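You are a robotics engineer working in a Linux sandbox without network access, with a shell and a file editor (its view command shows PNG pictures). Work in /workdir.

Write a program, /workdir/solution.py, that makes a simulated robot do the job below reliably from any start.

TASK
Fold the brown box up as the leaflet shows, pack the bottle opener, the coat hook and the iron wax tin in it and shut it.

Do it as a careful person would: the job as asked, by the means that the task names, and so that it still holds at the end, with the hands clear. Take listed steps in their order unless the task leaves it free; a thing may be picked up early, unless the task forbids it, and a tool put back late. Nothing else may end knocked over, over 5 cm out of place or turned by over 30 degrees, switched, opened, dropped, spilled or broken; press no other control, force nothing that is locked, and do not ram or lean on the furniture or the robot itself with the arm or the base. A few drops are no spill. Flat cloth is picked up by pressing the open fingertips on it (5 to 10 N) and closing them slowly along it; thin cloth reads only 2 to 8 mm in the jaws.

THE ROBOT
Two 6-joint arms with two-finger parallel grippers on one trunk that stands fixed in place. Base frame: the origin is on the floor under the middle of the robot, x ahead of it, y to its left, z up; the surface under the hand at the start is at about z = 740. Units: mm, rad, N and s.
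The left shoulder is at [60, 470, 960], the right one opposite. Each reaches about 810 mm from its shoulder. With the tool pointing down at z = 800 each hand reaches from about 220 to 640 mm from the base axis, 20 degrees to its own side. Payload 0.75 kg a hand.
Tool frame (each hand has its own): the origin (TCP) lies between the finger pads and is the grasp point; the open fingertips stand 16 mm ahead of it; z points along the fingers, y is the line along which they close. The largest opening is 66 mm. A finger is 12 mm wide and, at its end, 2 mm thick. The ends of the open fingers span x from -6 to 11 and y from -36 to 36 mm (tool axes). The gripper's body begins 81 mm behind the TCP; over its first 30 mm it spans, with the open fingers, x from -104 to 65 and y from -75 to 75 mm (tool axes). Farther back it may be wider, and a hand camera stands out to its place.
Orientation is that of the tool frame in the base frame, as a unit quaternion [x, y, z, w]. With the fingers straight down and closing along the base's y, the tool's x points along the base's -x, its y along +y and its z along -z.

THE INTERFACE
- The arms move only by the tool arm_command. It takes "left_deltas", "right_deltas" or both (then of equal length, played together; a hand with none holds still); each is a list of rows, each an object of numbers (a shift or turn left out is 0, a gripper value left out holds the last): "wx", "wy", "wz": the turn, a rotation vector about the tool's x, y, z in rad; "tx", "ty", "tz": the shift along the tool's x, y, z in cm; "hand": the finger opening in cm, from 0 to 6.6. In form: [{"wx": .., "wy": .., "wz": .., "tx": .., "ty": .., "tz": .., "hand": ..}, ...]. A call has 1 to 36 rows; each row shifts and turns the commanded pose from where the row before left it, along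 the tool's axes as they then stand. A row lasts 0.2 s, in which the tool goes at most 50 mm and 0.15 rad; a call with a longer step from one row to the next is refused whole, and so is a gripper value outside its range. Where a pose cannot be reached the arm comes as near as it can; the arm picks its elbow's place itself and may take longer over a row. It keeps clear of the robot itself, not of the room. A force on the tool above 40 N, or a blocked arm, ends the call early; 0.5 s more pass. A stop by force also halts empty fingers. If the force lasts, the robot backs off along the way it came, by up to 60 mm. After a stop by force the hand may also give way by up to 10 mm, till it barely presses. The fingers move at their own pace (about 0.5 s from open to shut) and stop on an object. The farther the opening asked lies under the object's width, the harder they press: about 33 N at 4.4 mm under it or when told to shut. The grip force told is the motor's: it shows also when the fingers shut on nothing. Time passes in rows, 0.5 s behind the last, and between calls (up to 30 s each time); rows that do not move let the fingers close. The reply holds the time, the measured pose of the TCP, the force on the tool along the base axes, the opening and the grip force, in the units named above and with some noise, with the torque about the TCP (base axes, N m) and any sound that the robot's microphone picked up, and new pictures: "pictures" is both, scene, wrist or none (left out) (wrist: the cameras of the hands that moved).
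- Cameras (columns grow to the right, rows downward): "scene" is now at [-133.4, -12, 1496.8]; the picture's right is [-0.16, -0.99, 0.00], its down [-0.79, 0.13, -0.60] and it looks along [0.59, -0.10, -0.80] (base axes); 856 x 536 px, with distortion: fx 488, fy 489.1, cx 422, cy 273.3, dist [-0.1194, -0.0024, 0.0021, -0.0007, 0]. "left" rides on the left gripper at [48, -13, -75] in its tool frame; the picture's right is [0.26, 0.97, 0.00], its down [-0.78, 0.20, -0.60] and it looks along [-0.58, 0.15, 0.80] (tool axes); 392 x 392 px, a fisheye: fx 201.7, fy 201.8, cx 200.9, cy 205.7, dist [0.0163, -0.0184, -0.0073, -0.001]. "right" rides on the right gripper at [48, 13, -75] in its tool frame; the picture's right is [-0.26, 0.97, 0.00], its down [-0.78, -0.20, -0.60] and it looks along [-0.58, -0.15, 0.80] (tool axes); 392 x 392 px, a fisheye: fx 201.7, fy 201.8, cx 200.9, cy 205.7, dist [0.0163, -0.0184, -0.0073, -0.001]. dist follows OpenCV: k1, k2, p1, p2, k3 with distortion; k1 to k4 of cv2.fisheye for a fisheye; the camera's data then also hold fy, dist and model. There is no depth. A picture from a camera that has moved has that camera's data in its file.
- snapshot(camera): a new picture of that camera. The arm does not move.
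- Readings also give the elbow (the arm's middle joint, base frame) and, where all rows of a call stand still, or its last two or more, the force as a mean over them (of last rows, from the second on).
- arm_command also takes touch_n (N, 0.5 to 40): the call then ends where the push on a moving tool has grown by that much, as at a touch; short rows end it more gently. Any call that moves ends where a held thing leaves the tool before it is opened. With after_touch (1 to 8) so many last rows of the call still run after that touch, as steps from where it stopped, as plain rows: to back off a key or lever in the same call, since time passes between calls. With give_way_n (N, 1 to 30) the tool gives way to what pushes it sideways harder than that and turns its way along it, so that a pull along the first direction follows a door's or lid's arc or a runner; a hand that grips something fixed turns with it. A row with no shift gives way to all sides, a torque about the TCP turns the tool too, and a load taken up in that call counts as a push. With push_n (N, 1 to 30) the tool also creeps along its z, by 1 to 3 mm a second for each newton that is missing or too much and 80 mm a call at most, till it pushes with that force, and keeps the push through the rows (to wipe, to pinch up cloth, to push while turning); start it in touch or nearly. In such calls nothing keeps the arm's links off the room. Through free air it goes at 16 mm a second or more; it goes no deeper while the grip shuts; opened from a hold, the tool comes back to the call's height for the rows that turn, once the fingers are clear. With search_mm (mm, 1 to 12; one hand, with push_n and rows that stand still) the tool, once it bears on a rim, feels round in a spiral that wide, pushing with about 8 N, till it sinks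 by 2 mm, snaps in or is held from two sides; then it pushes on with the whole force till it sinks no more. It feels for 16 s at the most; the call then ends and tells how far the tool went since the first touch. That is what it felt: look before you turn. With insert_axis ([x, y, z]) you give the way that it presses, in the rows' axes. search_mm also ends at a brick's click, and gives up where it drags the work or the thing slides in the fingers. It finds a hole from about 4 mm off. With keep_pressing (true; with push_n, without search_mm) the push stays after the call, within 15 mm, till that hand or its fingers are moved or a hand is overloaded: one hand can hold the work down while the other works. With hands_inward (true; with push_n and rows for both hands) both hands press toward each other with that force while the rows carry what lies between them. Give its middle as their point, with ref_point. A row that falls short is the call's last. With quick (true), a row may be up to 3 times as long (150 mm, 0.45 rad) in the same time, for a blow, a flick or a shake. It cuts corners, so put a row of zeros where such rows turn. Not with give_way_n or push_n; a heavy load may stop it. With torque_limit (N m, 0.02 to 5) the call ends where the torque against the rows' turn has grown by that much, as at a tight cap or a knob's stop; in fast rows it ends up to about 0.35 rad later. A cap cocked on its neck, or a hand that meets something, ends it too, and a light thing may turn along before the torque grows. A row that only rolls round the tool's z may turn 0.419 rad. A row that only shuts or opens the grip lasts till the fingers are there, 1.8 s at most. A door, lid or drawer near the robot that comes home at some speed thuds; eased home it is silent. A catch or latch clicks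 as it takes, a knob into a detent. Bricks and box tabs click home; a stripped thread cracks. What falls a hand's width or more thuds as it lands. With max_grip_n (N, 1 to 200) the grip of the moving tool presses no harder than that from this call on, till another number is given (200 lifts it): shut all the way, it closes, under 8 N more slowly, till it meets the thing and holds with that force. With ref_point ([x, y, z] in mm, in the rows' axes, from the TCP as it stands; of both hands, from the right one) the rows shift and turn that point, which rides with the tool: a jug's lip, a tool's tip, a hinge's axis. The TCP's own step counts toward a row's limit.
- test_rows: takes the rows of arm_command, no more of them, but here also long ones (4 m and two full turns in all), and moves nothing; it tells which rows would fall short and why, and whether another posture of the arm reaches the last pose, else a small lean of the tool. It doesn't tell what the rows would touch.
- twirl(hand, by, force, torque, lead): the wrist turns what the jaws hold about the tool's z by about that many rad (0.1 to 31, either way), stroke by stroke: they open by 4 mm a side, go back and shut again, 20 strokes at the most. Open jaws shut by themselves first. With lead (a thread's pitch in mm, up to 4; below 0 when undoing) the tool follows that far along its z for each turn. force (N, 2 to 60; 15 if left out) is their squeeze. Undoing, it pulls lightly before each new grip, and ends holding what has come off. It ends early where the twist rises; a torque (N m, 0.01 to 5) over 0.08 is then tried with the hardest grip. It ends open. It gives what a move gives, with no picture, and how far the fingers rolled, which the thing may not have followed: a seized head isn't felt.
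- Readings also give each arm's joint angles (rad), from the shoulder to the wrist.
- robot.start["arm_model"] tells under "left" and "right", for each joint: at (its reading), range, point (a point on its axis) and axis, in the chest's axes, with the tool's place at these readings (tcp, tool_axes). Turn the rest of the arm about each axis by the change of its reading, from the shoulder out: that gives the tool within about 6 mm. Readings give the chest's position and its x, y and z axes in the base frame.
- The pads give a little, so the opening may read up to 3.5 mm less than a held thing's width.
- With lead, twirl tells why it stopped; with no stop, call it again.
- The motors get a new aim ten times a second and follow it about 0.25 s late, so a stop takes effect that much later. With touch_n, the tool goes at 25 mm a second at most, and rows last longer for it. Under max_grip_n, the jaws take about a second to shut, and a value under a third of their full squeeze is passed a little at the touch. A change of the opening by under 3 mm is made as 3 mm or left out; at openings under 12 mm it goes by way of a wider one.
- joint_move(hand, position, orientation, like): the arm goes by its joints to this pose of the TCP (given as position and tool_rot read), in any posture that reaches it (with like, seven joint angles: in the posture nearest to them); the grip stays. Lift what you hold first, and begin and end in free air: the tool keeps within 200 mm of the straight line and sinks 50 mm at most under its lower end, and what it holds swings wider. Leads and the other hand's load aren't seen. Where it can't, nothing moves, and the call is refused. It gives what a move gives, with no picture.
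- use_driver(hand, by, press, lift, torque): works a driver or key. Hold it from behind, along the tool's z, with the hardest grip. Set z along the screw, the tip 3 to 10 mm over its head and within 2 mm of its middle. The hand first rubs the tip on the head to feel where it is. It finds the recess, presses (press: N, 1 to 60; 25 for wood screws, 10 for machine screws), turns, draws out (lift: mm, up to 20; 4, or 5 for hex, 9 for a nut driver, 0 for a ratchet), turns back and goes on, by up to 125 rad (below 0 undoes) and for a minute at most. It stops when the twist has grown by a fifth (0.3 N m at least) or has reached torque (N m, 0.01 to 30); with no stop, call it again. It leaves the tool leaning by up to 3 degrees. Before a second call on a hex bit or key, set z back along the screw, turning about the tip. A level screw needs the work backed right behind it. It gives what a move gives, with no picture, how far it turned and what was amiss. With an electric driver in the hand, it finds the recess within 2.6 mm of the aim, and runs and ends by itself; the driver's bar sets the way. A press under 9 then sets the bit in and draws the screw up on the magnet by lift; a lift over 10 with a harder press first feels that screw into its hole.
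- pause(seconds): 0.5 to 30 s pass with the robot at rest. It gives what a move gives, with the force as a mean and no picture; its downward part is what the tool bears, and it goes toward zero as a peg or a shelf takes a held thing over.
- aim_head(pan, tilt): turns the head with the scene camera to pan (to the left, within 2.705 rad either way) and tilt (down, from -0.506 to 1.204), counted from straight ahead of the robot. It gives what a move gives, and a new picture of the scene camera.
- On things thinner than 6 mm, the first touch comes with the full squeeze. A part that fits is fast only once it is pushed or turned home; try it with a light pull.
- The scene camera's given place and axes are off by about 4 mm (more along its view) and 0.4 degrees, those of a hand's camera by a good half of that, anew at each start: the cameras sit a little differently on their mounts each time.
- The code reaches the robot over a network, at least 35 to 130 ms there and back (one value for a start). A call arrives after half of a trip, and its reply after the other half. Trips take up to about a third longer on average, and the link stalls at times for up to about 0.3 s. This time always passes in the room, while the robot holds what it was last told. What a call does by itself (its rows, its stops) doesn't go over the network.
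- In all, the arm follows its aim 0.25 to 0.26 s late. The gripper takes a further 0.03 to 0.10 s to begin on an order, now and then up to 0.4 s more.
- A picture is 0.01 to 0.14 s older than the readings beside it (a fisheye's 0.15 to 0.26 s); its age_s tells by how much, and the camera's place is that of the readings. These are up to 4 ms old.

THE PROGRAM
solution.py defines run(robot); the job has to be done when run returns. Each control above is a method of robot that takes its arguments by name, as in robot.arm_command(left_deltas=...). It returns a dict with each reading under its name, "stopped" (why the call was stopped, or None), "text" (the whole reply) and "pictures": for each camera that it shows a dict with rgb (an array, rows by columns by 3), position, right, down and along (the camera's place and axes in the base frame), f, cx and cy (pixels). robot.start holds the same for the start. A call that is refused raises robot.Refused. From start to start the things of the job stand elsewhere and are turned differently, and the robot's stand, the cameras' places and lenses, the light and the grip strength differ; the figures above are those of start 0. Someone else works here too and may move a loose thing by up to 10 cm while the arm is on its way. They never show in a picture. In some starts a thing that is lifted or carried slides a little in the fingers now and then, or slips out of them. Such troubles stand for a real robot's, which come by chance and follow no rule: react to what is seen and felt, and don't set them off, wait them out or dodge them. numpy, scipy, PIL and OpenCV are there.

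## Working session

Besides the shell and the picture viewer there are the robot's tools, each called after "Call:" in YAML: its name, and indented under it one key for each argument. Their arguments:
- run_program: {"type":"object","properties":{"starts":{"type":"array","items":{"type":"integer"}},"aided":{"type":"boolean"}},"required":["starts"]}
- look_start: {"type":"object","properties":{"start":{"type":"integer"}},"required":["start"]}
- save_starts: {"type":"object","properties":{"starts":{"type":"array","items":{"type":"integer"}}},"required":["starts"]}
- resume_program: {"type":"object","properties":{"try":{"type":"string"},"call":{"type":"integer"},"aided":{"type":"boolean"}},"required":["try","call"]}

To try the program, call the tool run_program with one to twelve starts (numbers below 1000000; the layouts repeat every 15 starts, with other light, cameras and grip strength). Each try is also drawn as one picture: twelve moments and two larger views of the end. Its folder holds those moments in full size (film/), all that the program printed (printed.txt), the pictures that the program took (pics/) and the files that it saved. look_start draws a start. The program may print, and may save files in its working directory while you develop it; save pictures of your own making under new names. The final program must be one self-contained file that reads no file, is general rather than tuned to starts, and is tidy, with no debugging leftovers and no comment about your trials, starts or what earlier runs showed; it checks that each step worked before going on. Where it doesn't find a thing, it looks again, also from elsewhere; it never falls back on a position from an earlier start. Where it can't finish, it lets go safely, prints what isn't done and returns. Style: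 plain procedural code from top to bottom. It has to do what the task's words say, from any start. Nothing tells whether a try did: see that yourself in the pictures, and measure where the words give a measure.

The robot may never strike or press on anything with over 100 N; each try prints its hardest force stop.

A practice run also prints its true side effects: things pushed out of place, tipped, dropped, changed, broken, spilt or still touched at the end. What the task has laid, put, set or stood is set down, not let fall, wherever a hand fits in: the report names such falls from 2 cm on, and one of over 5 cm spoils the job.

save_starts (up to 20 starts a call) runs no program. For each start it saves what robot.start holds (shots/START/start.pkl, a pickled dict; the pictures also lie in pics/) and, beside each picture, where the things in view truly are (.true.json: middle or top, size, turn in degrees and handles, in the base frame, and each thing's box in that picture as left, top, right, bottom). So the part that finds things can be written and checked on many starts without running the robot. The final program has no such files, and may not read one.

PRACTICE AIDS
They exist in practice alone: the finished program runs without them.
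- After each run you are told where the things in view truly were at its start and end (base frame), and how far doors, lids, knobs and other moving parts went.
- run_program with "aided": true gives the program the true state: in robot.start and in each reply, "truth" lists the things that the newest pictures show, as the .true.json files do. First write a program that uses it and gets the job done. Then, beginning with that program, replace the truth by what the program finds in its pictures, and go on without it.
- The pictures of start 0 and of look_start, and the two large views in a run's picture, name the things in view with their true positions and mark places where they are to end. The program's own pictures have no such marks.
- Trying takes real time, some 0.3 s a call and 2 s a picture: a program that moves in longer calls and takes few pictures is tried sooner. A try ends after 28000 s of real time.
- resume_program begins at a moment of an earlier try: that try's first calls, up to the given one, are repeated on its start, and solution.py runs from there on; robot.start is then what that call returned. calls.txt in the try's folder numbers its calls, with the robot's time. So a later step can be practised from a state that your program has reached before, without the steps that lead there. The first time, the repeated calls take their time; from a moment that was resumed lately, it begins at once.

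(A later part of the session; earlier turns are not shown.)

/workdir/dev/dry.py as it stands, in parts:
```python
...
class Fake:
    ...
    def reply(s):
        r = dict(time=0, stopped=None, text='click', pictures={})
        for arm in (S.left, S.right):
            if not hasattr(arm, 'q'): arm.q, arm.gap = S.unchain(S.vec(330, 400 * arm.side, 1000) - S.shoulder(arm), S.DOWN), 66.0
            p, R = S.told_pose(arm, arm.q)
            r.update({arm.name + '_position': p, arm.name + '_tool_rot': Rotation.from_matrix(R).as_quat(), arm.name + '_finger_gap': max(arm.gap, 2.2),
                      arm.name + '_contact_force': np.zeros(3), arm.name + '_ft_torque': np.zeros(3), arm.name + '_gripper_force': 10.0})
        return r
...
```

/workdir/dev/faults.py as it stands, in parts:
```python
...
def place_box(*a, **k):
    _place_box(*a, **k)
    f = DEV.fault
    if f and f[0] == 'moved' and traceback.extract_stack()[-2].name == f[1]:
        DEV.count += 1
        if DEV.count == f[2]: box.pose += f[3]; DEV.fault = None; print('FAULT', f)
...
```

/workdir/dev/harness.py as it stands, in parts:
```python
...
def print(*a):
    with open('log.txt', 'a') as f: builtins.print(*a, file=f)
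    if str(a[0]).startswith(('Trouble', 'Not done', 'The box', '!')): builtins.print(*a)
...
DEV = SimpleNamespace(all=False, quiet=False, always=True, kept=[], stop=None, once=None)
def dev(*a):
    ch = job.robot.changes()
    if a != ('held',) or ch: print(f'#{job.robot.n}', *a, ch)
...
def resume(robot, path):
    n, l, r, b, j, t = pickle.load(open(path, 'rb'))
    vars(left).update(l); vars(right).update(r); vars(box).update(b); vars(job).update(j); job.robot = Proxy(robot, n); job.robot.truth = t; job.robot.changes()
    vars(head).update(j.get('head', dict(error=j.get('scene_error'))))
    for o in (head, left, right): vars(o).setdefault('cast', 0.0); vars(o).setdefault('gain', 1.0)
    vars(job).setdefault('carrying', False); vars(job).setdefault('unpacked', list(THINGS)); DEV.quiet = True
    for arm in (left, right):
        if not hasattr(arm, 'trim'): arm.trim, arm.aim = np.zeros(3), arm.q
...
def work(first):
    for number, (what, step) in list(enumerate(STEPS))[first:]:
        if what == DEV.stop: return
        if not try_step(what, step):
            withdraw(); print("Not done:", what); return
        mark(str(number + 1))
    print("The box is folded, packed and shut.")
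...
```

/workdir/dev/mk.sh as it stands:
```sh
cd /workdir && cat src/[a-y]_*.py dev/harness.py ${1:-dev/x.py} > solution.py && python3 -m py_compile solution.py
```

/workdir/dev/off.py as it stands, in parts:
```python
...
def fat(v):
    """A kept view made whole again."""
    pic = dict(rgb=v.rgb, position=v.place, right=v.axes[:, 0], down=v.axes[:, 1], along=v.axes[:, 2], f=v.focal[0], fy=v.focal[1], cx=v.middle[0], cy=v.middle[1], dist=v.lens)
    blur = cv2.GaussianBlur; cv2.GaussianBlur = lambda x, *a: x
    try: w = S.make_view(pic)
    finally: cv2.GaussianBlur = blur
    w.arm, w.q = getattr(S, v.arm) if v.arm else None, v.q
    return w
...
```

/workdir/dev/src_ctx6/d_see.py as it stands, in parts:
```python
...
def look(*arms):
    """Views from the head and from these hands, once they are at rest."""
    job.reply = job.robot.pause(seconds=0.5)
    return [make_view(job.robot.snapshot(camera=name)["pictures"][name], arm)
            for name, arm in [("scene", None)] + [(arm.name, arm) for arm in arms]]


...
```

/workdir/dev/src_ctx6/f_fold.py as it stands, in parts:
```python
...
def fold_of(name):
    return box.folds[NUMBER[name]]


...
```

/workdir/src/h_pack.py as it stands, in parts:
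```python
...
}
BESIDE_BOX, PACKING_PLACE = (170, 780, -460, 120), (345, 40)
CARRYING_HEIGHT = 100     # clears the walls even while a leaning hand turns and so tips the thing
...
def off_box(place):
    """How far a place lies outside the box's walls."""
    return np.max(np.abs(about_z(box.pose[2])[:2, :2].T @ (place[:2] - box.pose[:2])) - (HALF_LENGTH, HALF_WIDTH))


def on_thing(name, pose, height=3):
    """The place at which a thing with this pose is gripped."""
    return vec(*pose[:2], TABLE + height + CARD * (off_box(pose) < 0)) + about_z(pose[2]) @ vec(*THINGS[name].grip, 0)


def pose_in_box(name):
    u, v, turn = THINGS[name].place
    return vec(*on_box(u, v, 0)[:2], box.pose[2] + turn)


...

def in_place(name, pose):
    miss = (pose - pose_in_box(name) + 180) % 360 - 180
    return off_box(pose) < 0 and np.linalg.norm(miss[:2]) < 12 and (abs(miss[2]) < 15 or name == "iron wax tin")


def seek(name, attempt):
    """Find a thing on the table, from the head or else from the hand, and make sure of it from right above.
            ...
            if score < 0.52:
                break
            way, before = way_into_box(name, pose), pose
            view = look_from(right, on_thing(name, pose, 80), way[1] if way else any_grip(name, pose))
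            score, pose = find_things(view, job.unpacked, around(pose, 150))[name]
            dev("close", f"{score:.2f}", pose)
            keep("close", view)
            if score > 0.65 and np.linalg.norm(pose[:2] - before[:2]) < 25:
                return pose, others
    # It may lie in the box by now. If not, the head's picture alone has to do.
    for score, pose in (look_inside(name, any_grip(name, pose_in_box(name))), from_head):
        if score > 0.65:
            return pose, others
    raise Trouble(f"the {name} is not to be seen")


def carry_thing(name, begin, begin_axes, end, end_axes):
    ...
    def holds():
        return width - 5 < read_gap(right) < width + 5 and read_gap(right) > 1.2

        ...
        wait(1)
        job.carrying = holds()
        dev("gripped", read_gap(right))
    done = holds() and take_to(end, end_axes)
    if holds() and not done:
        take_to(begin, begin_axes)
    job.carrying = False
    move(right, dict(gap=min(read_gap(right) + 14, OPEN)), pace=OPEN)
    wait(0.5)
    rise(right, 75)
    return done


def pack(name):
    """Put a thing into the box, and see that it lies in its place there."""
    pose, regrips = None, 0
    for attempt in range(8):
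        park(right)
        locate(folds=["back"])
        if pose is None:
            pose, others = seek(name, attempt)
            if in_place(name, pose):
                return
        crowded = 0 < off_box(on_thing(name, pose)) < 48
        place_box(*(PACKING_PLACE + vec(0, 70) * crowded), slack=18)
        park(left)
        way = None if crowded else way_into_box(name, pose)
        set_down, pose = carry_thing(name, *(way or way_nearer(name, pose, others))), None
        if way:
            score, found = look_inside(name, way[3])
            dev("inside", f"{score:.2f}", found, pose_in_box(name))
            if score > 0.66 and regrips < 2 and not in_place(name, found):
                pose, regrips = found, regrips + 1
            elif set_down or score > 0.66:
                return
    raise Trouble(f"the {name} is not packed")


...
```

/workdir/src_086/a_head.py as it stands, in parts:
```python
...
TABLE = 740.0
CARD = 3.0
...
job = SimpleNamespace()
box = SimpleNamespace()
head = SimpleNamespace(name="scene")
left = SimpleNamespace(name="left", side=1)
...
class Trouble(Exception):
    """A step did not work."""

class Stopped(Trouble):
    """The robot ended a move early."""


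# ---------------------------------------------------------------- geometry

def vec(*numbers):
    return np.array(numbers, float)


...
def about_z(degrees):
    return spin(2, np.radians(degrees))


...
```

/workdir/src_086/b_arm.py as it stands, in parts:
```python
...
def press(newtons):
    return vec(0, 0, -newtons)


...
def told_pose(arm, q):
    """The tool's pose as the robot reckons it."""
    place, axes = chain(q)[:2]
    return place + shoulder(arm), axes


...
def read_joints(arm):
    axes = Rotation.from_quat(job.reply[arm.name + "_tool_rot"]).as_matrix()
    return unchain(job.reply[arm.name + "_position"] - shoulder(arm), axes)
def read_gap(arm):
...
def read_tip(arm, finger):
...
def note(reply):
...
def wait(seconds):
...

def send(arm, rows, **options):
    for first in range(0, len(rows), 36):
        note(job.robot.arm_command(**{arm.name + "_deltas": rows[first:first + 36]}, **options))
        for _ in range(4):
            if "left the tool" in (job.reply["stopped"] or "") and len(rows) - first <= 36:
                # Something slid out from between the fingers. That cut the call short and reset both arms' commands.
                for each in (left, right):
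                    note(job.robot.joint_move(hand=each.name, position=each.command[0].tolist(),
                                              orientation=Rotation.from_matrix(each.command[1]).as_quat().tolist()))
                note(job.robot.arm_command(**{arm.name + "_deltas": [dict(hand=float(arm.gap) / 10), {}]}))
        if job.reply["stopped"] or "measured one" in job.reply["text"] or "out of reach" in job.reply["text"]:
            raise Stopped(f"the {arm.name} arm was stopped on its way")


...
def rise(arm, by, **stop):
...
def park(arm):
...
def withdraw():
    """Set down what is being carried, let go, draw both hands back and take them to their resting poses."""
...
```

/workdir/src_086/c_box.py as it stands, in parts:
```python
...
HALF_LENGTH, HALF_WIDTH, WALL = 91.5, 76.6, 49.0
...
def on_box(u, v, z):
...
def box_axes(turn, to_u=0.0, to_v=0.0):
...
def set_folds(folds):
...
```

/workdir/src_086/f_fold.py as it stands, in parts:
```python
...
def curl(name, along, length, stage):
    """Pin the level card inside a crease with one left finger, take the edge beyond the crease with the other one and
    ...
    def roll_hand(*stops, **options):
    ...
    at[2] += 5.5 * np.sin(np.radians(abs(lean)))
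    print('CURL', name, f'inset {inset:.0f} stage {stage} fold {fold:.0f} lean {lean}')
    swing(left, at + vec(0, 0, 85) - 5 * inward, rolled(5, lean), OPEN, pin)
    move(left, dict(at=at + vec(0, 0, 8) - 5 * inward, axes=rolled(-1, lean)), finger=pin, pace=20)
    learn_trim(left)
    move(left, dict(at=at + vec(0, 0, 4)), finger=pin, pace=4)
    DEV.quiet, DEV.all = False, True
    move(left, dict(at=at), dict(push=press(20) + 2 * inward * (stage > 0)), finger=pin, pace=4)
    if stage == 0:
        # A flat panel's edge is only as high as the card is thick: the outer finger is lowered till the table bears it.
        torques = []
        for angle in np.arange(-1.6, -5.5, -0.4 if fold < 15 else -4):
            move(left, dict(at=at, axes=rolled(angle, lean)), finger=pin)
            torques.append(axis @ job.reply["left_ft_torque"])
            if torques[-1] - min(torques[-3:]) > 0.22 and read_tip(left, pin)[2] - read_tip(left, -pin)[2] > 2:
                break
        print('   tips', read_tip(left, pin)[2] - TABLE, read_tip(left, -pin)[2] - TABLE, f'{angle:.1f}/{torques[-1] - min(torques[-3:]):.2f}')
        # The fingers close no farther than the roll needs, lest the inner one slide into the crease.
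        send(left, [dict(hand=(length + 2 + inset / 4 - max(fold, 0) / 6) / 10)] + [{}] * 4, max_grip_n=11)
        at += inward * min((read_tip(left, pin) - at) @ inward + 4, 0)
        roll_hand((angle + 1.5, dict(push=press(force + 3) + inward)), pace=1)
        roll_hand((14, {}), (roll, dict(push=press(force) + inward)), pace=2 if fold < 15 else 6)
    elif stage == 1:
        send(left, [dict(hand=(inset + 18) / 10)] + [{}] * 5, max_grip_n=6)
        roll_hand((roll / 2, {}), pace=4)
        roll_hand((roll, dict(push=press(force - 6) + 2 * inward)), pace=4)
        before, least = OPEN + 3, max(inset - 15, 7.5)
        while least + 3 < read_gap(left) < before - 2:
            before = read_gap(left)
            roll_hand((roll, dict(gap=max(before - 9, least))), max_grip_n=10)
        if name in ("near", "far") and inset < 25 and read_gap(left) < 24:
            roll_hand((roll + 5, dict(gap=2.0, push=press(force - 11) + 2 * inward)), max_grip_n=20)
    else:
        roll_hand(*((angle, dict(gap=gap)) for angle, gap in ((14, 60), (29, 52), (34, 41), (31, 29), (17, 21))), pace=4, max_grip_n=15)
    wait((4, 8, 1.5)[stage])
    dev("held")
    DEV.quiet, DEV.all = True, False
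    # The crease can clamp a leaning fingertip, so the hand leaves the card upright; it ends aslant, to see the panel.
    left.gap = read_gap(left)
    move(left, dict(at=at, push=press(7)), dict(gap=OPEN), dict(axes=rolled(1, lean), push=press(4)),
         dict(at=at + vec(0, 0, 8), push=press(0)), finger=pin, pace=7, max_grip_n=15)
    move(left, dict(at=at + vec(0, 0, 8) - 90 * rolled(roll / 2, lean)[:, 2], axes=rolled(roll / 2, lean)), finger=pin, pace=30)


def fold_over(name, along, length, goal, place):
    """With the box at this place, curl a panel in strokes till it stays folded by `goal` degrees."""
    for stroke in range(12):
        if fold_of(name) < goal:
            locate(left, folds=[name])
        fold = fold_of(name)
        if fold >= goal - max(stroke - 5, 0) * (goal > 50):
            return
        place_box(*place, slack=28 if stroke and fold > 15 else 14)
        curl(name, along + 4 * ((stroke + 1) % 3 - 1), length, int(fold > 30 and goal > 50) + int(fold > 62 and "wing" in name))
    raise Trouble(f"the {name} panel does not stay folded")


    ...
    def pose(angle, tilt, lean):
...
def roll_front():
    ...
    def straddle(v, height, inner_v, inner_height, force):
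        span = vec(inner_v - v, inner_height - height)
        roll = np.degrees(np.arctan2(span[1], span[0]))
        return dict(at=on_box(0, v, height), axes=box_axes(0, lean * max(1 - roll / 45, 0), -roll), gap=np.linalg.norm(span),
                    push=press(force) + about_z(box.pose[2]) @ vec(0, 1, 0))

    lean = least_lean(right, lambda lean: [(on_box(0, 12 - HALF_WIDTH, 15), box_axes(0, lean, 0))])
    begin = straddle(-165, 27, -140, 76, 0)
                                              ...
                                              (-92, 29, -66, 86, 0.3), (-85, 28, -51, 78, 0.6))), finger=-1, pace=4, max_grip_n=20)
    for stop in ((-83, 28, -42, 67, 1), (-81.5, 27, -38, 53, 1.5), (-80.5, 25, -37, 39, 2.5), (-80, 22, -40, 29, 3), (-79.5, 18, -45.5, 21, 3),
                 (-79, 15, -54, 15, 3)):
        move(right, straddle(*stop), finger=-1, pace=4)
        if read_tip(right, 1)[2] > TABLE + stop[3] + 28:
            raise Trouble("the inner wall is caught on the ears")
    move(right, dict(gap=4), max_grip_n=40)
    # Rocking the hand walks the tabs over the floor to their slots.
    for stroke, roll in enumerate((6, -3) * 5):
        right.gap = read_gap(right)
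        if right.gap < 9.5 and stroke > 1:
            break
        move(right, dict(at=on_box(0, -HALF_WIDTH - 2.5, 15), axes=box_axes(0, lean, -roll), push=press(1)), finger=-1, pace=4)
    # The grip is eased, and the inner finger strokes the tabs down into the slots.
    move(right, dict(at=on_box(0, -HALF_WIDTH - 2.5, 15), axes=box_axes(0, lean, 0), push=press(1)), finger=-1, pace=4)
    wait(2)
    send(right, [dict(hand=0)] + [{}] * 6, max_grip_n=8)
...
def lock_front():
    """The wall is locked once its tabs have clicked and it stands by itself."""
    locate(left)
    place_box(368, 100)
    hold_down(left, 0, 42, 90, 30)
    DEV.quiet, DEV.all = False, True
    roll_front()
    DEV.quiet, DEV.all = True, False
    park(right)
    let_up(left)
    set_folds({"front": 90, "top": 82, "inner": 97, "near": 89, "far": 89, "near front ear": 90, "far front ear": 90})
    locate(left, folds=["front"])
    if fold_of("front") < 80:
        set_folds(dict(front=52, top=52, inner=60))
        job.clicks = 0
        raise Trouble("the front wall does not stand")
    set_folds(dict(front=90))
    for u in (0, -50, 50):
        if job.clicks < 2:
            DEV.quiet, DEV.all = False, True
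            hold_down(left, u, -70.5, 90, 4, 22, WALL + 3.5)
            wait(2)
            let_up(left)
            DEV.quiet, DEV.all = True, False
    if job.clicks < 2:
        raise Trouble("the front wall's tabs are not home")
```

```bash
cd /workdir && python3 - <<'E'
import re
def sub(path, a, b, n=1):
    t=open(path).read(); assert t.count(a)==n, (path, a, t.count(a)); open(path,'w').write(t.replace(a,b))

sub('src/b_arm.py', '''def send(arm, rows, **options):
    for first in range(0, len(rows), 36):
        note(job.robot.arm_command(**{arm.name + "_deltas": rows[first:first + 36]}, **options))
        for _ in range(4):
            if "left the tool" in (job.reply["stopped"] or "") and len(rows) - first <= 36:
                # Something slid out from between the fingers. That cut the call short and reset both arms' commands.
                for each in (left, right):
                    note(job.robot.joint_move(hand=each.name, position=each.command[0].tolist(),
                                              orientation=Rotation.from_matrix(each.command[1]).as_quat().tolist()))
                note(job.robot.arm_command(**{arm.name + "_deltas": [dict(hand=float(arm.gap) / 10), {}]}))
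        if job.reply["stopped"] or "measured one" in job.reply["text"] or "out of reach" in job.reply["text"]:
            raise Stopped(f"the {arm.name} arm was stopped on its way")
''', '''def command_anew(arm):
    """Give both arms' commanded poses again, and this one's gap."""
    for each in (left, right):
        note(job.robot.joint_move(hand=each.name, position=each.command[0].tolist(),
                                  orientation=Rotation.from_matrix(each.command[1]).as_quat().tolist()))
        if job.reply["stopped"]:
            return
    note(job.robot.arm_command(**{arm.name + "_deltas": [dict(hand=float(arm.gap) / 10), {}]}))


def send(arm, rows, **options):
    """Play the rows. A stop makes the measured poses the commanded ones; it is harmless where card slid out of the fingers."""
    for first in range(0, len(rows), 36):
        note(job.robot.arm_command(**{arm.name + "_deltas": rows[first:first + 36]}, **options))
        for _ in range(6):
            if "left the tool" in (job.reply["stopped"] or "") and len(rows) - first <= 36:
                command_anew(arm)
        if job.reply["stopped"] or "measured one" in job.reply["text"] or "out of reach" in job.reply["text"]:
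            for each in (left, right):
                each.q = each.aim = read_joints(each)
                each.command = told_pose(each, each.q)
            raise Trouble(f"the {arm.name} arm was stopped on its way")
''')
sub('src/a_head.py', '''class Stopped(Trouble):
    """The robot ended a move early."""


''', '')
sub('src/a_head.py', 'head = SimpleNamespace(name="scene")', 'head = SimpleNamespace(name="scene")')

t=open('src/f_fold.py').read()
a=t.index('    if stage == 0:\n        # A flat panel'); b=t.index('    DEV.quiet, DEV.all = True, False\n    # The crease can clamp')
c=t.index('def fold_over')
body=t[a:b]; tail=t[b:c]
ind=lambda s: ''.join('    '+l if l.strip() else l for l in s.splitlines(True))
t=t[:a]+'    try:\n'+ind(body)+'    finally:\n'+ind(tail)+t[c:]
open('src/f_fold.py','w').write(t)
sub('src/f_fold.py', 'roll_hand((14, {}), (roll, dict(push=press(force) + inward))', 'roll_hand((14, {}), (roll, dict(push=press(force - 3) + inward))')
E
grep -n "Stopped" src/*.py dev/harness.py dev/faults.py; sed -n 1,70p src/f_fold.py
```

```text
dev/faults.py:18:        DEV.fault = None; print('FAULT abort'); raise Stopped('abort')


# ---------------------------------------------------------------- folding

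def curl(name, along, length, stage):
    """Pin the level card inside a crease with one left finger, take the edge beyond the crease with the other one and
    roll the hand. Stage 0 lifts the panel, 1 squeezes it right over, 2 lays it flat."""
    _, crease, (du, dv), _ = PANELS[name]
    pin, turn, fold = -(du + dv), -90 * abs(du), fold_of(name)
    roll, force = (36 if name == "top" else 47, 43, 34)[stage], 18 if du < 0 else 22
    inset = length + 6 if stage == 2 else min(62 - length * np.cos(np.radians(max(fold - 6, 0))), 28 if fold > 70 else 22)
    at = on_box(crease[0] - inset * du + along * abs(dv), crease[1] - inset * dv + along * abs(du), CARD)
    inward, axis = about_z(box.pose[2]) @ vec(-du, -dv, 0), about_z(box.pose[2]) @ vec(dv, -du, 0)

    def rolled(angle, lean):
        return turned(axis * angle) @ box_axes(turn, -abs(lean * dv), lean * abs(du))

    def roll_hand(*stops, **options):
        left.gap = read_gap(left)
        move(left, *(dict(at=at, axes=rolled(angle, lean), **stop) for angle, stop in stops), finger=pin, **options)

    lean = least_lean(left, lambda lean: [(at - rolled(angle, lean) @ vec(0, 33 * pin, 0), rolled(angle, lean)) for angle in (-6, roll + 5)])
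    at[2] += 5.5 * np.sin(np.radians(abs(lean)))
    print('CURL', name, f'inset {inset:.0f} stage {stage} fold {fold:.0f} lean {lean}')
    swing(left, at + vec(0, 0, 85) - 5 * inward, rolled(5, lean), OPEN, pin)
    move(left, dict(at=at + vec(0, 0, 8) - 5 * inward, axes=rolled(-1, lean)), finger=pin, pace=20)
    learn_trim(left)
    move(left, dict(at=at + vec(0, 0, 4)), finger=pin, pace=4)
    DEV.quiet, DEV.all = False, True
    move(left, dict(at=at), dict(push=press(20) + 2 * inward * (stage > 0)), finger=pin, pace=4)
    try:
        if stage == 0:
            # A flat panel's edge is only as high as the card is thick: the outer finger is lowered till the table bears it.
            torques = []
            for angle in np.arange(-1.6, -5.5, -0.4 if fold < 15 else -4):
                move(left, dict(at=at, axes=rolled(angle, lean)), finger=pin)
                torques.append(axis @ job.reply["left_ft_torque"])
                if torques[-1] - min(torques[-3:]) > 0.22 and read_tip(left, pin)[2] - read_tip(left, -pin)[2] > 2:
                    break
            print('   tips', read_tip(left, pin)[2] - TABLE, read_tip(left, -pin)[2] - TABLE, f'{angle:.1f}/{torques[-1] - min(torques[-3:]):.2f}')
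            # The fingers close no farther than the roll needs, lest the inner one slide into the crease.
            send(left, [dict(hand=(length + 2 + inset / 4 - max(fold, 0) / 6) / 10)] + [{}] * 4, max_grip_n=11)
            at += inward * min((read_tip(left, pin) - at) @ inward + 4, 0)
            roll_hand((angle + 1.5, dict(push=press(force + 3) + inward)), pace=1)
            roll_hand((14, {}), (roll, dict(push=press(force - 3) + inward)), pace=2 if fold < 15 else 6)
        elif stage == 1:
            send(left, [dict(hand=(inset + 18) / 10)] + [{}] * 5, max_grip_n=6)
            roll_hand((roll / 2, {}), pace=4)
            roll_hand((roll, dict(push=press(force - 6) + 2 * inward)), pace=4)
            before, least = OPEN + 3, max(inset - 15, 7.5)
            while least + 3 < read_gap(left) < before - 2:
                before = read_gap(left)
                roll_hand((roll, dict(gap=max(before - 9, least))), max_grip_n=10)
            if name in ("near", "far") and inset < 25 and read_gap(left) < 24:
                roll_hand((roll + 5, dict(gap=2.0, push=press(force - 11) + 2 * inward)), max_grip_n=20)
        else:
            roll_hand(*((angle, dict(gap=gap)) for angle, gap in ((14, 60), (29, 52), (34, 41), (31, 29), (17, 21))), pace=4, max_grip_n=15)
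        wait((4, 8, 1.5)[stage])
        dev("held")
    finally:
        DEV.quiet, DEV.all = True, False
        # The crease can clamp a leaning fingertip, so the hand leaves the card upright; it ends aslant, to see the panel.
        left.gap = read_gap(left)
        move(left, dict(at=at, push=press(7)), dict(gap=OPEN), dict(axes=rolled(1, lean), push=press(4)),
             dict(at=at + vec(0, 0, 8), push=press(0)), finger=pin, pace=7, max_grip_n=15)
        move(left, dict(at=at + vec(0, 0, 8) - 90 * rolled(roll / 2, lean)[:, 2], axes=rolled(roll / 2, lean)), finger=pin, pace=30)


def fold_over(name, along, length, goal, place):
    """With the box at this place, curl a panel in strokes till it stays folded by `goal` degrees."""
```

```bash
cd /workdir && sed -i "s/raise Stopped('abort')/raise Trouble('abort')/" dev/faults.py && python3 - <<'E'
def sub(path, a, b, n=1):
    t=open(path).read(); assert t.count(a)==n, (path, a, t.count(a)); open(path,'w').write(t.replace(a,b))

sub('src/f_fold.py', '''        span = vec(inner_v - v, inner_height - height)
        roll = np.degrees(np.arctan2(span[1], span[0]))
        return dict(at=on_box(0, v, height), axes=box_axes(0, lean * max(1 - roll / 45, 0), -roll), gap=np.linalg.norm(span),
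                    push=press(force) + about_z(box.pose[2]) @ vec(0, 1, 0))

''', '''        v = min(v + 7 * curled, -76.5)
        span = vec(inner_v - v, inner_height - height)
        roll = np.degrees(np.arctan2(span[1], span[0]))
        return dict(at=on_box(0, v, height), axes=box_axes(0, lean * max(1 - roll / 45, 0), -roll), gap=np.linalg.norm(span),
                    push=press(force) + about_z(box.pose[2]) @ vec(0, 1 + 4 * curled, 0))

    # Once it has been rolled, the inner wall stays curled under the upper finger, and the lower one has to do the pushing.
    curled = fold_of("top") > 40
    set_folds(dict(top=52, inner=40))
''')
sub('src/f_fold.py', 'for stroke, roll in enumerate((6, -3) * 5):', 'for stroke, roll in enumerate((6, -3) * 10):')
sub('src/f_fold.py', 'set_folds(dict(front=52, top=52, inner=60))', 'set_folds(dict(front=52, top=52, inner=40))')

sub('src/h_pack.py', 'return width - 5 < read_gap(right) < width + 5 and read_gap(right) > 1.2', 'return max(width - 5, CARD) < read_gap(right) < width + 5')
sub('src/h_pack.py', '''    wait(0.5)
    rise(right, 75)
    return done''', '''    wait(0.5)
    if read_tip(right, 0)[2] < TABLE + 75:
        rise(right, 75)
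    return done''')
sub('src/h_pack.py', '''def in_place(name, pose):
    miss = (pose - pose_in_box(name) + 180) % 360 - 180
    return off_box(pose) < 0 and np.linalg.norm(miss[:2]) < 12 and (abs(miss[2]) < 15 or name == "iron wax tin")
''', '''def in_place(name, pose):
    """Whether a thing lies at its place in the box, or elsewhere in it and too near a wall to be taken again."""
    miss = (pose - pose_in_box(name) + 180) % 360 - 180
    at_place = np.linalg.norm(miss[:2]) < 12 and (abs(miss[2]) < 15 or name == "iron wax tin")
    return off_box(pose) < 0 and (at_place or -22 < off_box(on_thing(name, pose)) < -5)
''')
sub('src/h_pack.py', '''            return pose, others
    raise Trouble(f"the {name} is not to be seen")
''', '''            return pose, others
    # Close by a wall it could not be told from the box, so the box makes way for the next look.
    park(right)
    place_box(*SPARE_PLACE)
    raise Trouble(f"the {name} is not to be seen")
''')
sub('src/h_pack.py', 'BESIDE_BOX, PACKING_PLACE = (170, 780, -460, 120), (345, 40)', 'BESIDE_BOX, PACKING_PLACE, SPARE_PLACE = (170, 780, -460, 120), (345, 40), (345, 110)')
sub('src/h_pack.py', '''        crowded = 0 < off_box(on_thing(name, pose)) < 48
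        place_box(*(PACKING_PLACE + vec(0, 70) * crowded), slack=18)
''', '''        crowded = off_box(pose) > 0 and max(np.abs(on_thing(name, pose)[:2] - PACKING_PLACE) - (HALF_LENGTH, HALF_WIDTH)) < 48
        place_box(*(SPARE_PLACE if crowded else PACKING_PLACE), slack=18)
''')
E
cat dev/x.py; sed -n 470,482p runs/087_start2016/calls.txt; ls runs/087_start2011/mark*
```

```text
def run(robot):
    begin(robot); work(0)
470 867.5 s arm_command
471 868.7 s arm_command
472 870.3 s arm_command
473 871.8 s arm_command
474 875.5 s arm_command
475 876.2 s arm_command
476 877.4 s arm_command
477 878.5 s pause
478 878.6 s snapshot
479 878.7 s snapshot
480 880.1 s arm_command
481 882.1 s arm_command
482 882.9 s joint_move
runs/087_start2011/mark_1.pkl
runs/087_start2011/mark_10.pkl
runs/087_start2011/mark_2.pkl
runs/087_start2011/mark_3.pkl
runs/087_start2011/mark_4.pkl
runs/087_start2011/mark_5.pkl
runs/087_start2011/mark_6.pkl
runs/087_start2011/mark_7.pkl
runs/087_start2011/mark_8.pkl
runs/087_start2011/mark_9.pkl
```

```bash
cd /workdir && cat > dev/x1.py <<'E'
def run(robot):
    global send
    resume(robot, '/workdir/runs/087_start2013/mark_3.pkl')
    job.reply = robot.start; job.robot.n = 128
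    box.pose[:] = 407.9, 184.5, -0.5; set_folds(dict(near=15.4))
    real, count = send, [0]
    def fake(arm, rows, **k):
        global send
        count[0] += 1
        if count[0] == 8:
            send = real
            for each in (left, right):
                each.q = each.aim = read_joints(each); each.command = told_pose(each, each.q)
            DEV.all = True; DEV.quiet = False
            raise Trouble('stop')
    send = fake
    try: curl('near', 14, 48.5, 0)
    except Trouble as t: print('Trouble', t)
    dev('after'); withdraw(); dev('withdrawn')
    DEV.stop = 'folding the ears'
    work(3)
E
sh dev/mk.sh dev/x1.py
```

```text
(no output)
```

Call:
resume_program:
  try: "087_start2013"
  call: 128
  aided: true

```text
start 2013: the program ran to its end; ended at 450 s after 138 calls; force stops 1, the hardest at 40 N; side effects: none; picture: runs/088_start2013/film.png
truly, at the start (base frame, mm): brown box middle [419.0, 82.0, 741.0], turned -2.0 degrees; bottle opener middle [387.0, -159.0, 748.0], turned -87.0 degrees; brown box inside top [419.0, 84.0, 743.0], turned -2.0 degrees; coat hook middle [484.0, -299.0, 749.0], turned -64.0 degrees; iron wax tin middle [283.0, -265.0, 749.0], turned 41.0 degrees; brown box left side middle [303.0, 87.0, 741.0], turned to 0.0 degrees (shut 90.0, open 0.0); brown box left front ear middle [299.0, -15.0, 741.0], turned to -0.0 degrees (shut 90.0, open 0.0); brown box front wall middle [415.0, -19.0, 741.0], turned to -0.0 degrees (shut 90.0, open 0.0); brown box wall top middle [414.0, -47.0, 741.0], turned to -0.0 degrees (shut 90.0, open 0.0); brown box inner wall middle [413.0, -74.0, 741.0], turned to -0.0 degrees (shut 90.0, open 0.0); brown box left back ear middle [308.0, 188.0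, 741.0], turned to 0.0 degrees (shut 90.0, open 0.0); brown box back wall middle [424.0, 183.0, 741.0], turned to -0.0 degrees (shut 90.0, open 0.0); brown box right side middle [535.0, 77.0, 741.0], turned to 0.0 degrees (shut 90.0, open 0.0); brown box right front ear middle [531.0, -25.0, 741.0], turned to -0.0 degrees (shut 90.0, open 0.0); brown box right back ear middle [540.0, 178.0, 741.0], turned to 0.0 degrees (shut 90.0, open 0.0); brown box left lid wing middle [322.0, 287.0, 741.0], turned to 0.0 degrees (shut 90.0, open 0.0)
truly, at the end (base frame, mm): brown box middle [351.0, 215.0, 741.0], turned 3.0 degrees; bottle opener middle [387.0, -159.0, 748.0], turned -87.0 degrees; brown box inside top [351.0, 217.0, 743.0], turned 3.0 degrees; coat hook middle [484.0, -299.0, 749.0], turned -64.0 degrees; iron wax tin middle [283.0, -265.0, 749.0], turned 41.0 degrees; brown box right side middle [444.0, 220.0, 766.0], turned to 87.8 degrees (shut 90.0, open 0.0); brown box right back ear middle [444.0, 320.0, 766.0], turned to -12.6 degrees (shut 90.0, open 0.0); brown box right front ear middle [455.0, 119.0, 766.0], turned to -12.6 degrees (shut 90.0, open 0.0); brown box back wall middle [346.0, 316.0, 741.0], turned to -0.0 degrees (shut 90.0, open 0.0); brown box front wall middle [357.0, 114.0, 742.0], turned to 0.1 degrees (shut 90.0, open 0.0); brown box left side middle [258.0, 210.0, 766.0], turned to 85.5 degrees (shut 90.0, open 0.0); brown box wall top middle [358.0, 86.0, 742.0], turned to -0.1 degrees (shut 90.0, open 0.0); brown box left back ear middle [250.0, 310.0, 766.0], turned to -5.6 degrees (shut 90.0, open 0.0); brown box inner wall middle [360.0, 59.0, 742.0], turned to 0.1 degrees (shut 90.0, open 0.0); brown box left front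 ear middle [261.0, 108.0, 766.0], turned to -5.3 degrees (shut 90.0, open 0.0); brown box lid middle [340.0, 412.0, 741.0], turned to 0.0 degrees (shut 90.0, open 0.0)
truly, parts that move: brown box left side turns from 90 (shut) to 0 (open) degrees: 0 at the start, 0 to 144.5 on the way, 85.5 at the end; brown box left front ear turns from 90 (shut) to 0 (open) degrees: -0 at the start, -18.6 to 0.1 on the way, -5.3 at the end; brown box front wall turns from 90 (shut) to 0 (open) degrees: -0 at the start, -0 to 0.4 on the way, 0.1 at the end; brown box wall top turns from 90 (shut) to 0 (open) degrees: -0 at the start, -0.2 to -0 on the way, -0.1 at the end; brown box inner wall turns from 90 (shut) to 0 (open) degrees: -0 at the start, -0 to 0.2 on the way, 0.1 at the end; brown box left back ear turns from 90 (shut) to 0 (open) degrees: 0 at the start, -19 to 0.1 on the way, -5.6 at the end; brown box back wall turns from 90 (shut) to 0 (open) degrees: -0 at the start, -0.2 to 0.3 on the way, -0 at the end; brown box right side turns from 90 (shut) to 0 (open) degrees: 0 at the start, 0 to 147.5 on the way, 87.8 at the end
Trouble stop
```

```bash
cd /workdir && head -30 runs/088_start2013/log.txt | cut -c1-200; cat > dev/x2.py <<'E'
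def run(robot):
    resume(robot, '/workdir/runs/087_start2016/mark_6.pkl')
    job.reply = robot.start; job.robot.n = 479
    box.pose[:] = 377.3, 84.9, 0.4
    set_folds({"front": 52, "top": 52, "inner": 40, "near": 89, "far": 89, "near front ear": 90, "far front ear": 90})
    withdraw()
    DEV.stop = 'folding the wings'
    work(6)
E
sh dev/mk.sh dev/x2.py
```

```text
CURL near inset 14 stage 0 fold 15 lean 0
   tips 3.562685045524745 39.4926222069048 -1.6/0.00
Trouble stop
#130 after box=410,182,1/-2/0 near=36.4
#134 withdrawn 
#137 seen 438 0.012 0.98 [413.2 184.4  -1.3] near:34.8 
#152 seen 310 0.011 0.96 [389.8 190.7  -0.1] box=386,188,1/-1/0
CURL near inset 19 stage 1 fold 35 lean 0
 156l [-105 10 2] e[2 1 0] F19 g65.3/0 box=386,188,0/-1/0
 157l [-105 10 2] e[6 1 -0] F18 g56.1/5 near=37.5
 158l [-98 10 13] e[9 2 -3] F17 g38.9/2 near=81.6
 159l [-86 10 16] e[3 1 -1] F21 g35.0/0 near=103.5
 160l [-82 10 12] e[3 1 -0] F22 g22.4/0 near=118.7
 161l [-77 10 8] e[2 1 1] F25 g13.5/0 nbe=-1.8 nfe=-1.9 near=135.3
 162l [-75 10 6] e[0 1 3] F27 g12.5/8 nbe=-6.4 nfe=-6.4 near=138.2
 163l [-73 10 4] e[-2 1 5] F22 g6.3/11 box=388,188,0/-1/0 nbe=-16.6 nfe=-16.3 near=143.7
#164 held box=389,187,0/-1/0 nbe=-19.0 nfe=-18.6 near=144.5
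#169 seen 301 0.010 0.89 [391.6 189.6  -0.5] near:87.3 box=388,188,1/-1/0 nbe=-5.5 nfe=-5.2 near=86.0
#172 seen 299 0.010 0.89 [391.6 189.6  -0.5] far:0.0 
#181 seen 303 0.011 0.77 [365.5 214.4   1.4] box=362,213,1/1/0
CURL far inset 14 stage 0 fold 0 lean 0
 185l [111 10 2] e[0 -1 -0] F25 g66.0/0 box=362,213,0/1/0
 186l [111 10 2] e[0 -2 0] F23 g66.0/0 
 187l [111 10 2] e[0 -2 0] F23 g66.0/0 
 188l [111 10 2] e[1 -2 0] F23 g66.0/0 
 189l [111 10 1] e[1 -2 0] F24 g66.0/0 
 190l [111 10 1] e[1 -2 0] F24 g66.0/0 
   tips 2.7272457496142124 0.1533870041632781 -3.2/0.48
 191l [111 10 1] e[1 -2 0] F24 g62.7/9 box=365,213,0/1/0
 192l [109 10 2] e[3 -2 1] F15 g62.4/9 far=2.8
```

Call:
resume_program:
  try: "087_start2016"
  call: 479
  aided: true

```text
start 2016: the program ran to its end; ended at 963 s after 52 calls; force stops 1, the hardest at 40 N; side effects: none; picture: runs/089_start2016/film.png
truly, at the start (base frame, mm): brown box middle [399.0, 69.0, 741.0], turned 5.0 degrees; bottle opener middle [433.0, -167.0, 748.0], turned 175.0 degrees; brown box inside top [398.0, 71.0, 743.0], turned 5.0 degrees; coat hook middle [636.0, -250.0, 749.0], turned 56.0 degrees; iron wax tin middle [413.0, -251.0, 749.0], turned -52.0 degrees; brown box left side middle [283.0, 59.0, 741.0], turned to 0.0 degrees (shut 90.0, open 0.0); brown box inner wall middle [412.0, -87.0, 741.0], turned to -0.0 degrees (shut 90.0, open 0.0); brown box front wall middle [407.0, -32.0, 741.0], turned to -0.0 degrees (shut 90.0, open 0.0); brown box left front ear middle [292.0, -43.0, 741.0], turned to -0.0 degrees (shut 90.0, open 0.0); brown box wall top middle [410.0, -60.0, 741.0], turned to -0.0 degrees (shut 90.0, open 0.0); brown box back wall middle [390.0, 170.0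, 741.0], turned to -0.0 degrees (shut 90.0, open 0.0); brown box left back ear middle [274.0, 160.0, 741.0], turned to 0.0 degrees (shut 90.0, open 0.0); brown box right side middle [514.0, 79.0, 741.0], turned to 0.0 degrees (shut 90.0, open 0.0); brown box right front ear middle [523.0, -23.0, 741.0], turned to -0.0 degrees (shut 90.0, open 0.0); brown box right back ear middle [505.0, 179.0, 741.0], turned to 0.0 degrees (shut 90.0, open 0.0); brown box lid middle [382.0, 266.0, 741.0], turned to 0.0 degrees (shut 90.0, open 0.0)
truly, at the end (base frame, mm): brown box middle [371.0, 102.0, 741.0], turned 0.0 degrees; bottle opener middle [433.0, -167.0, 748.0], turned 175.0 degrees; brown box inside top [371.0, 104.0, 743.0], turned 0.0 degrees; coat hook middle [636.0, -250.0, 749.0], turned 56.0 degrees; iron wax tin middle [413.0, -251.0, 749.0], turned -52.0 degrees; brown box back wall middle [372.0, 204.0, 742.0], turned to 0.1 degrees (shut 90.0, open 0.0); brown box left back ear middle [307.0, 175.0, 766.0], turned to 92.9 degrees (shut 90.0, open 0.0); brown box right back ear middle [436.0, 174.0, 767.0], turned to 92.6 degrees (shut 90.0, open 0.0); brown box lid middle [373.0, 300.0, 742.0], turned to -0.1 degrees (shut 90.0, open 0.0); brown box left side middle [279.0, 103.0, 766.0], turned to 88.9 degrees (shut 90.0, open 0.0); brown box right side middle [463.0, 102.0, 766.0], turned to 88.8 degrees (shut 90.0, open 0.0); brown box left lid wing middle [267.0, 304.0, 742.0], turned to 0.2 degrees (shut 90.0, open 0.0); brown box right lid wing middle [478.0, 302.0, 742.0], turned to 0.5 degrees (shut 90.0, open 0.0); brown box wall top middle [371.0, 29.0, 791.0], turned to 82.2 degrees (shut 90.0, open 0.0); brown box inner wall middle [371.0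, 33.0, 767.0], turned to 96.9 degrees (shut 90.0, open 0.0); brown box front wall middle [371.0, 26.0, 766.0], turned to 89.5 degrees (shut 90.0, open 0.0)
truly, parts that move: brown box left side turns from 90 (shut) to 0 (open) degrees: 0 at the start, 0 to 146.7 on the way, 88.9 at the end; brown box inner wall turns from 90 (shut) to 0 (open) degrees: -0 at the start, -1 to 109.1 on the way, 96.9 at the end; brown box front wall turns from 90 (shut) to 0 (open) degrees: -0 at the start, -1.2 to 90.6 on the way, 89.5 at the end; brown box left front ear turns from 90 (shut) to 0 (open) degrees: -0 at the start, -27.9 to 147.4 on the way, 89.6 at the end; brown box wall top turns from 90 (shut) to 0 (open) degrees: -0 at the start, -0.2 to 98.4 on the way, 82.2 at the end; brown box back wall turns from 90 (shut) to 0 (open) degrees: -0 at the start, -1 to 2.6 on the way, 0.1 at the end; brown box left back ear turns from 90 (shut) to 0 (open) degrees: 0 at the start, -27.9 to 157.8 on the way, 92.9 at the end; brown box right side turns from 90 (shut) to 0 (open) degrees: 0 at the start, 0 to 145.4 on the way, 88.8 at the end
```

```bash
cd /workdir && cat runs/089_start2016/log.txt | cut -c1-160; cp -r src src_089; sh dev/mk.sh
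```

```text
#486 seen 440 0.009 0.95 [376.   85.4  -0. ] box=376,88,1/0/0 inner=38.1 far=87.1 top=56.9
#495 seen 354 0.010 0.75 [369.6  99.2  -0.4] box=369,101,1/-1/0 front=51.9
 499r [-0 -179 136] e[0 -2 -0] F2 g52.1/0 box=369,102,0/-1/0
 500r [-0 -179 59] e[-0 1 2] F3 g52.1/0 
 501r [0 -149 52] e[-0 -0 -0] F2 g52.1/0 box=369,101,0/-1/0
 502r [-0 -64 53] e[-2 2 1] F-4 g57.4/2 box=369,102,0/-1/0 front=90.5 nfe=90.2 ffe=92.1 top=56.1
 503r [0 -59 48] e[-1 1 2] F-5 g53.5/2 box=370,102,0/-1/0
 504r [-0 -57 40] e[-0 1 2] F6 g48.2/1 box=370,102,0/0/0
 505r [-0 -57 32] e[0 2 4] F8 g43.6/4 inner=44.1 top=64.1
 506 stop [0.0, 1.8, 4.2] [371.0, 151.9, 757.2] [374.6, 32.0, 785.1]
 506r [-0 -58 25] e[1 0 4] F4 g35.3/4 inner=51.5 near=88.6 ffe=92.9 far=88.0 top=75.6 stopped in row 4 (right hand): the held thing left the tool; the commanded
 507 joint_move [-4.0, 2.1, 21.5] [371.5, 152.3, 756.6] [375.4, 31.1, 784.7] []
 508 joint_move [-3.8, 1.5, 21.8] [371.5, 152.4, 756.6] [375.4, 34.2, 785.1] []
 509r [-0 -58 25] e[2 3 4] F8 g38.9/4 box=370,103,0/0/0 inner=47.7 ffe=91.4
 510r [-0 -61 19] e[3 3 6] F12 g32.7/6 box=371,103,0/0/0 inner=53.4 far=88.8 top=82.6
 511r [-0 -65 15] e[3 3 7] F10 g25.4/8 inner=60.6 top=89.9
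 512r [-0 -65 15] e[3 1 7] F12 g19.5/20 inner=68.8 near=89.3
 513r [-0 -69 16] e[3 3 6] F1 g16.8/15 front=88.6 inner=79.2 nfe=89.5 ffe=89.5 top=85.2
 514r [0 -71 15] e[3 4 8] F6 g17.5/16 
 515r [-0 -70 16] e[3 3 7] F2 g14.5/20 inner=89.4 top=78.6
 516r [0 -72 15] e[3 4 9] F7 g14.9/21 inner=90.5 top=77.7
 517r [-0 -72 16] e[3 2 7] F0 g9.9/17 front=89.8 inner=109.1 top=69.4
 518r [0 -74 15] e[3 4 8] F7 g8.9/12 inner=100.4 top=80.1 heard: click, click
 519r [-0 -75 15] e[3 4 7] F0 g8.9/12 
 521r [-0 -75 15] e[2 4 7] F-1 g8.9/8 
 522r [-0 -75 10] e[2 4 4] F11 g9.2/8 inner=99.6 top=80.9
 523r [0 -75 6] e[-0 4 -1] F12 g9.2/8 
 524r [0 -75 6] e[-0 -1 -3] F3 g27.4/0 inner=97.5
 525r [-6 -75 86] e[-1 2 2] F-4 g27.7/0 top=82.2
#531 seen 414 0.015 0.88 [371.6 100.1  -0.3] front:90.2 box=371,102,0/0/0
MARK 7 call=531 t=963 box=371,102,0/0/0 front=89.5 inner=96.9 nbe=92.9 nfe=89.6 near=88.9 fbe=92.6 ffe=89.6 far=88.8 top=82.2
```

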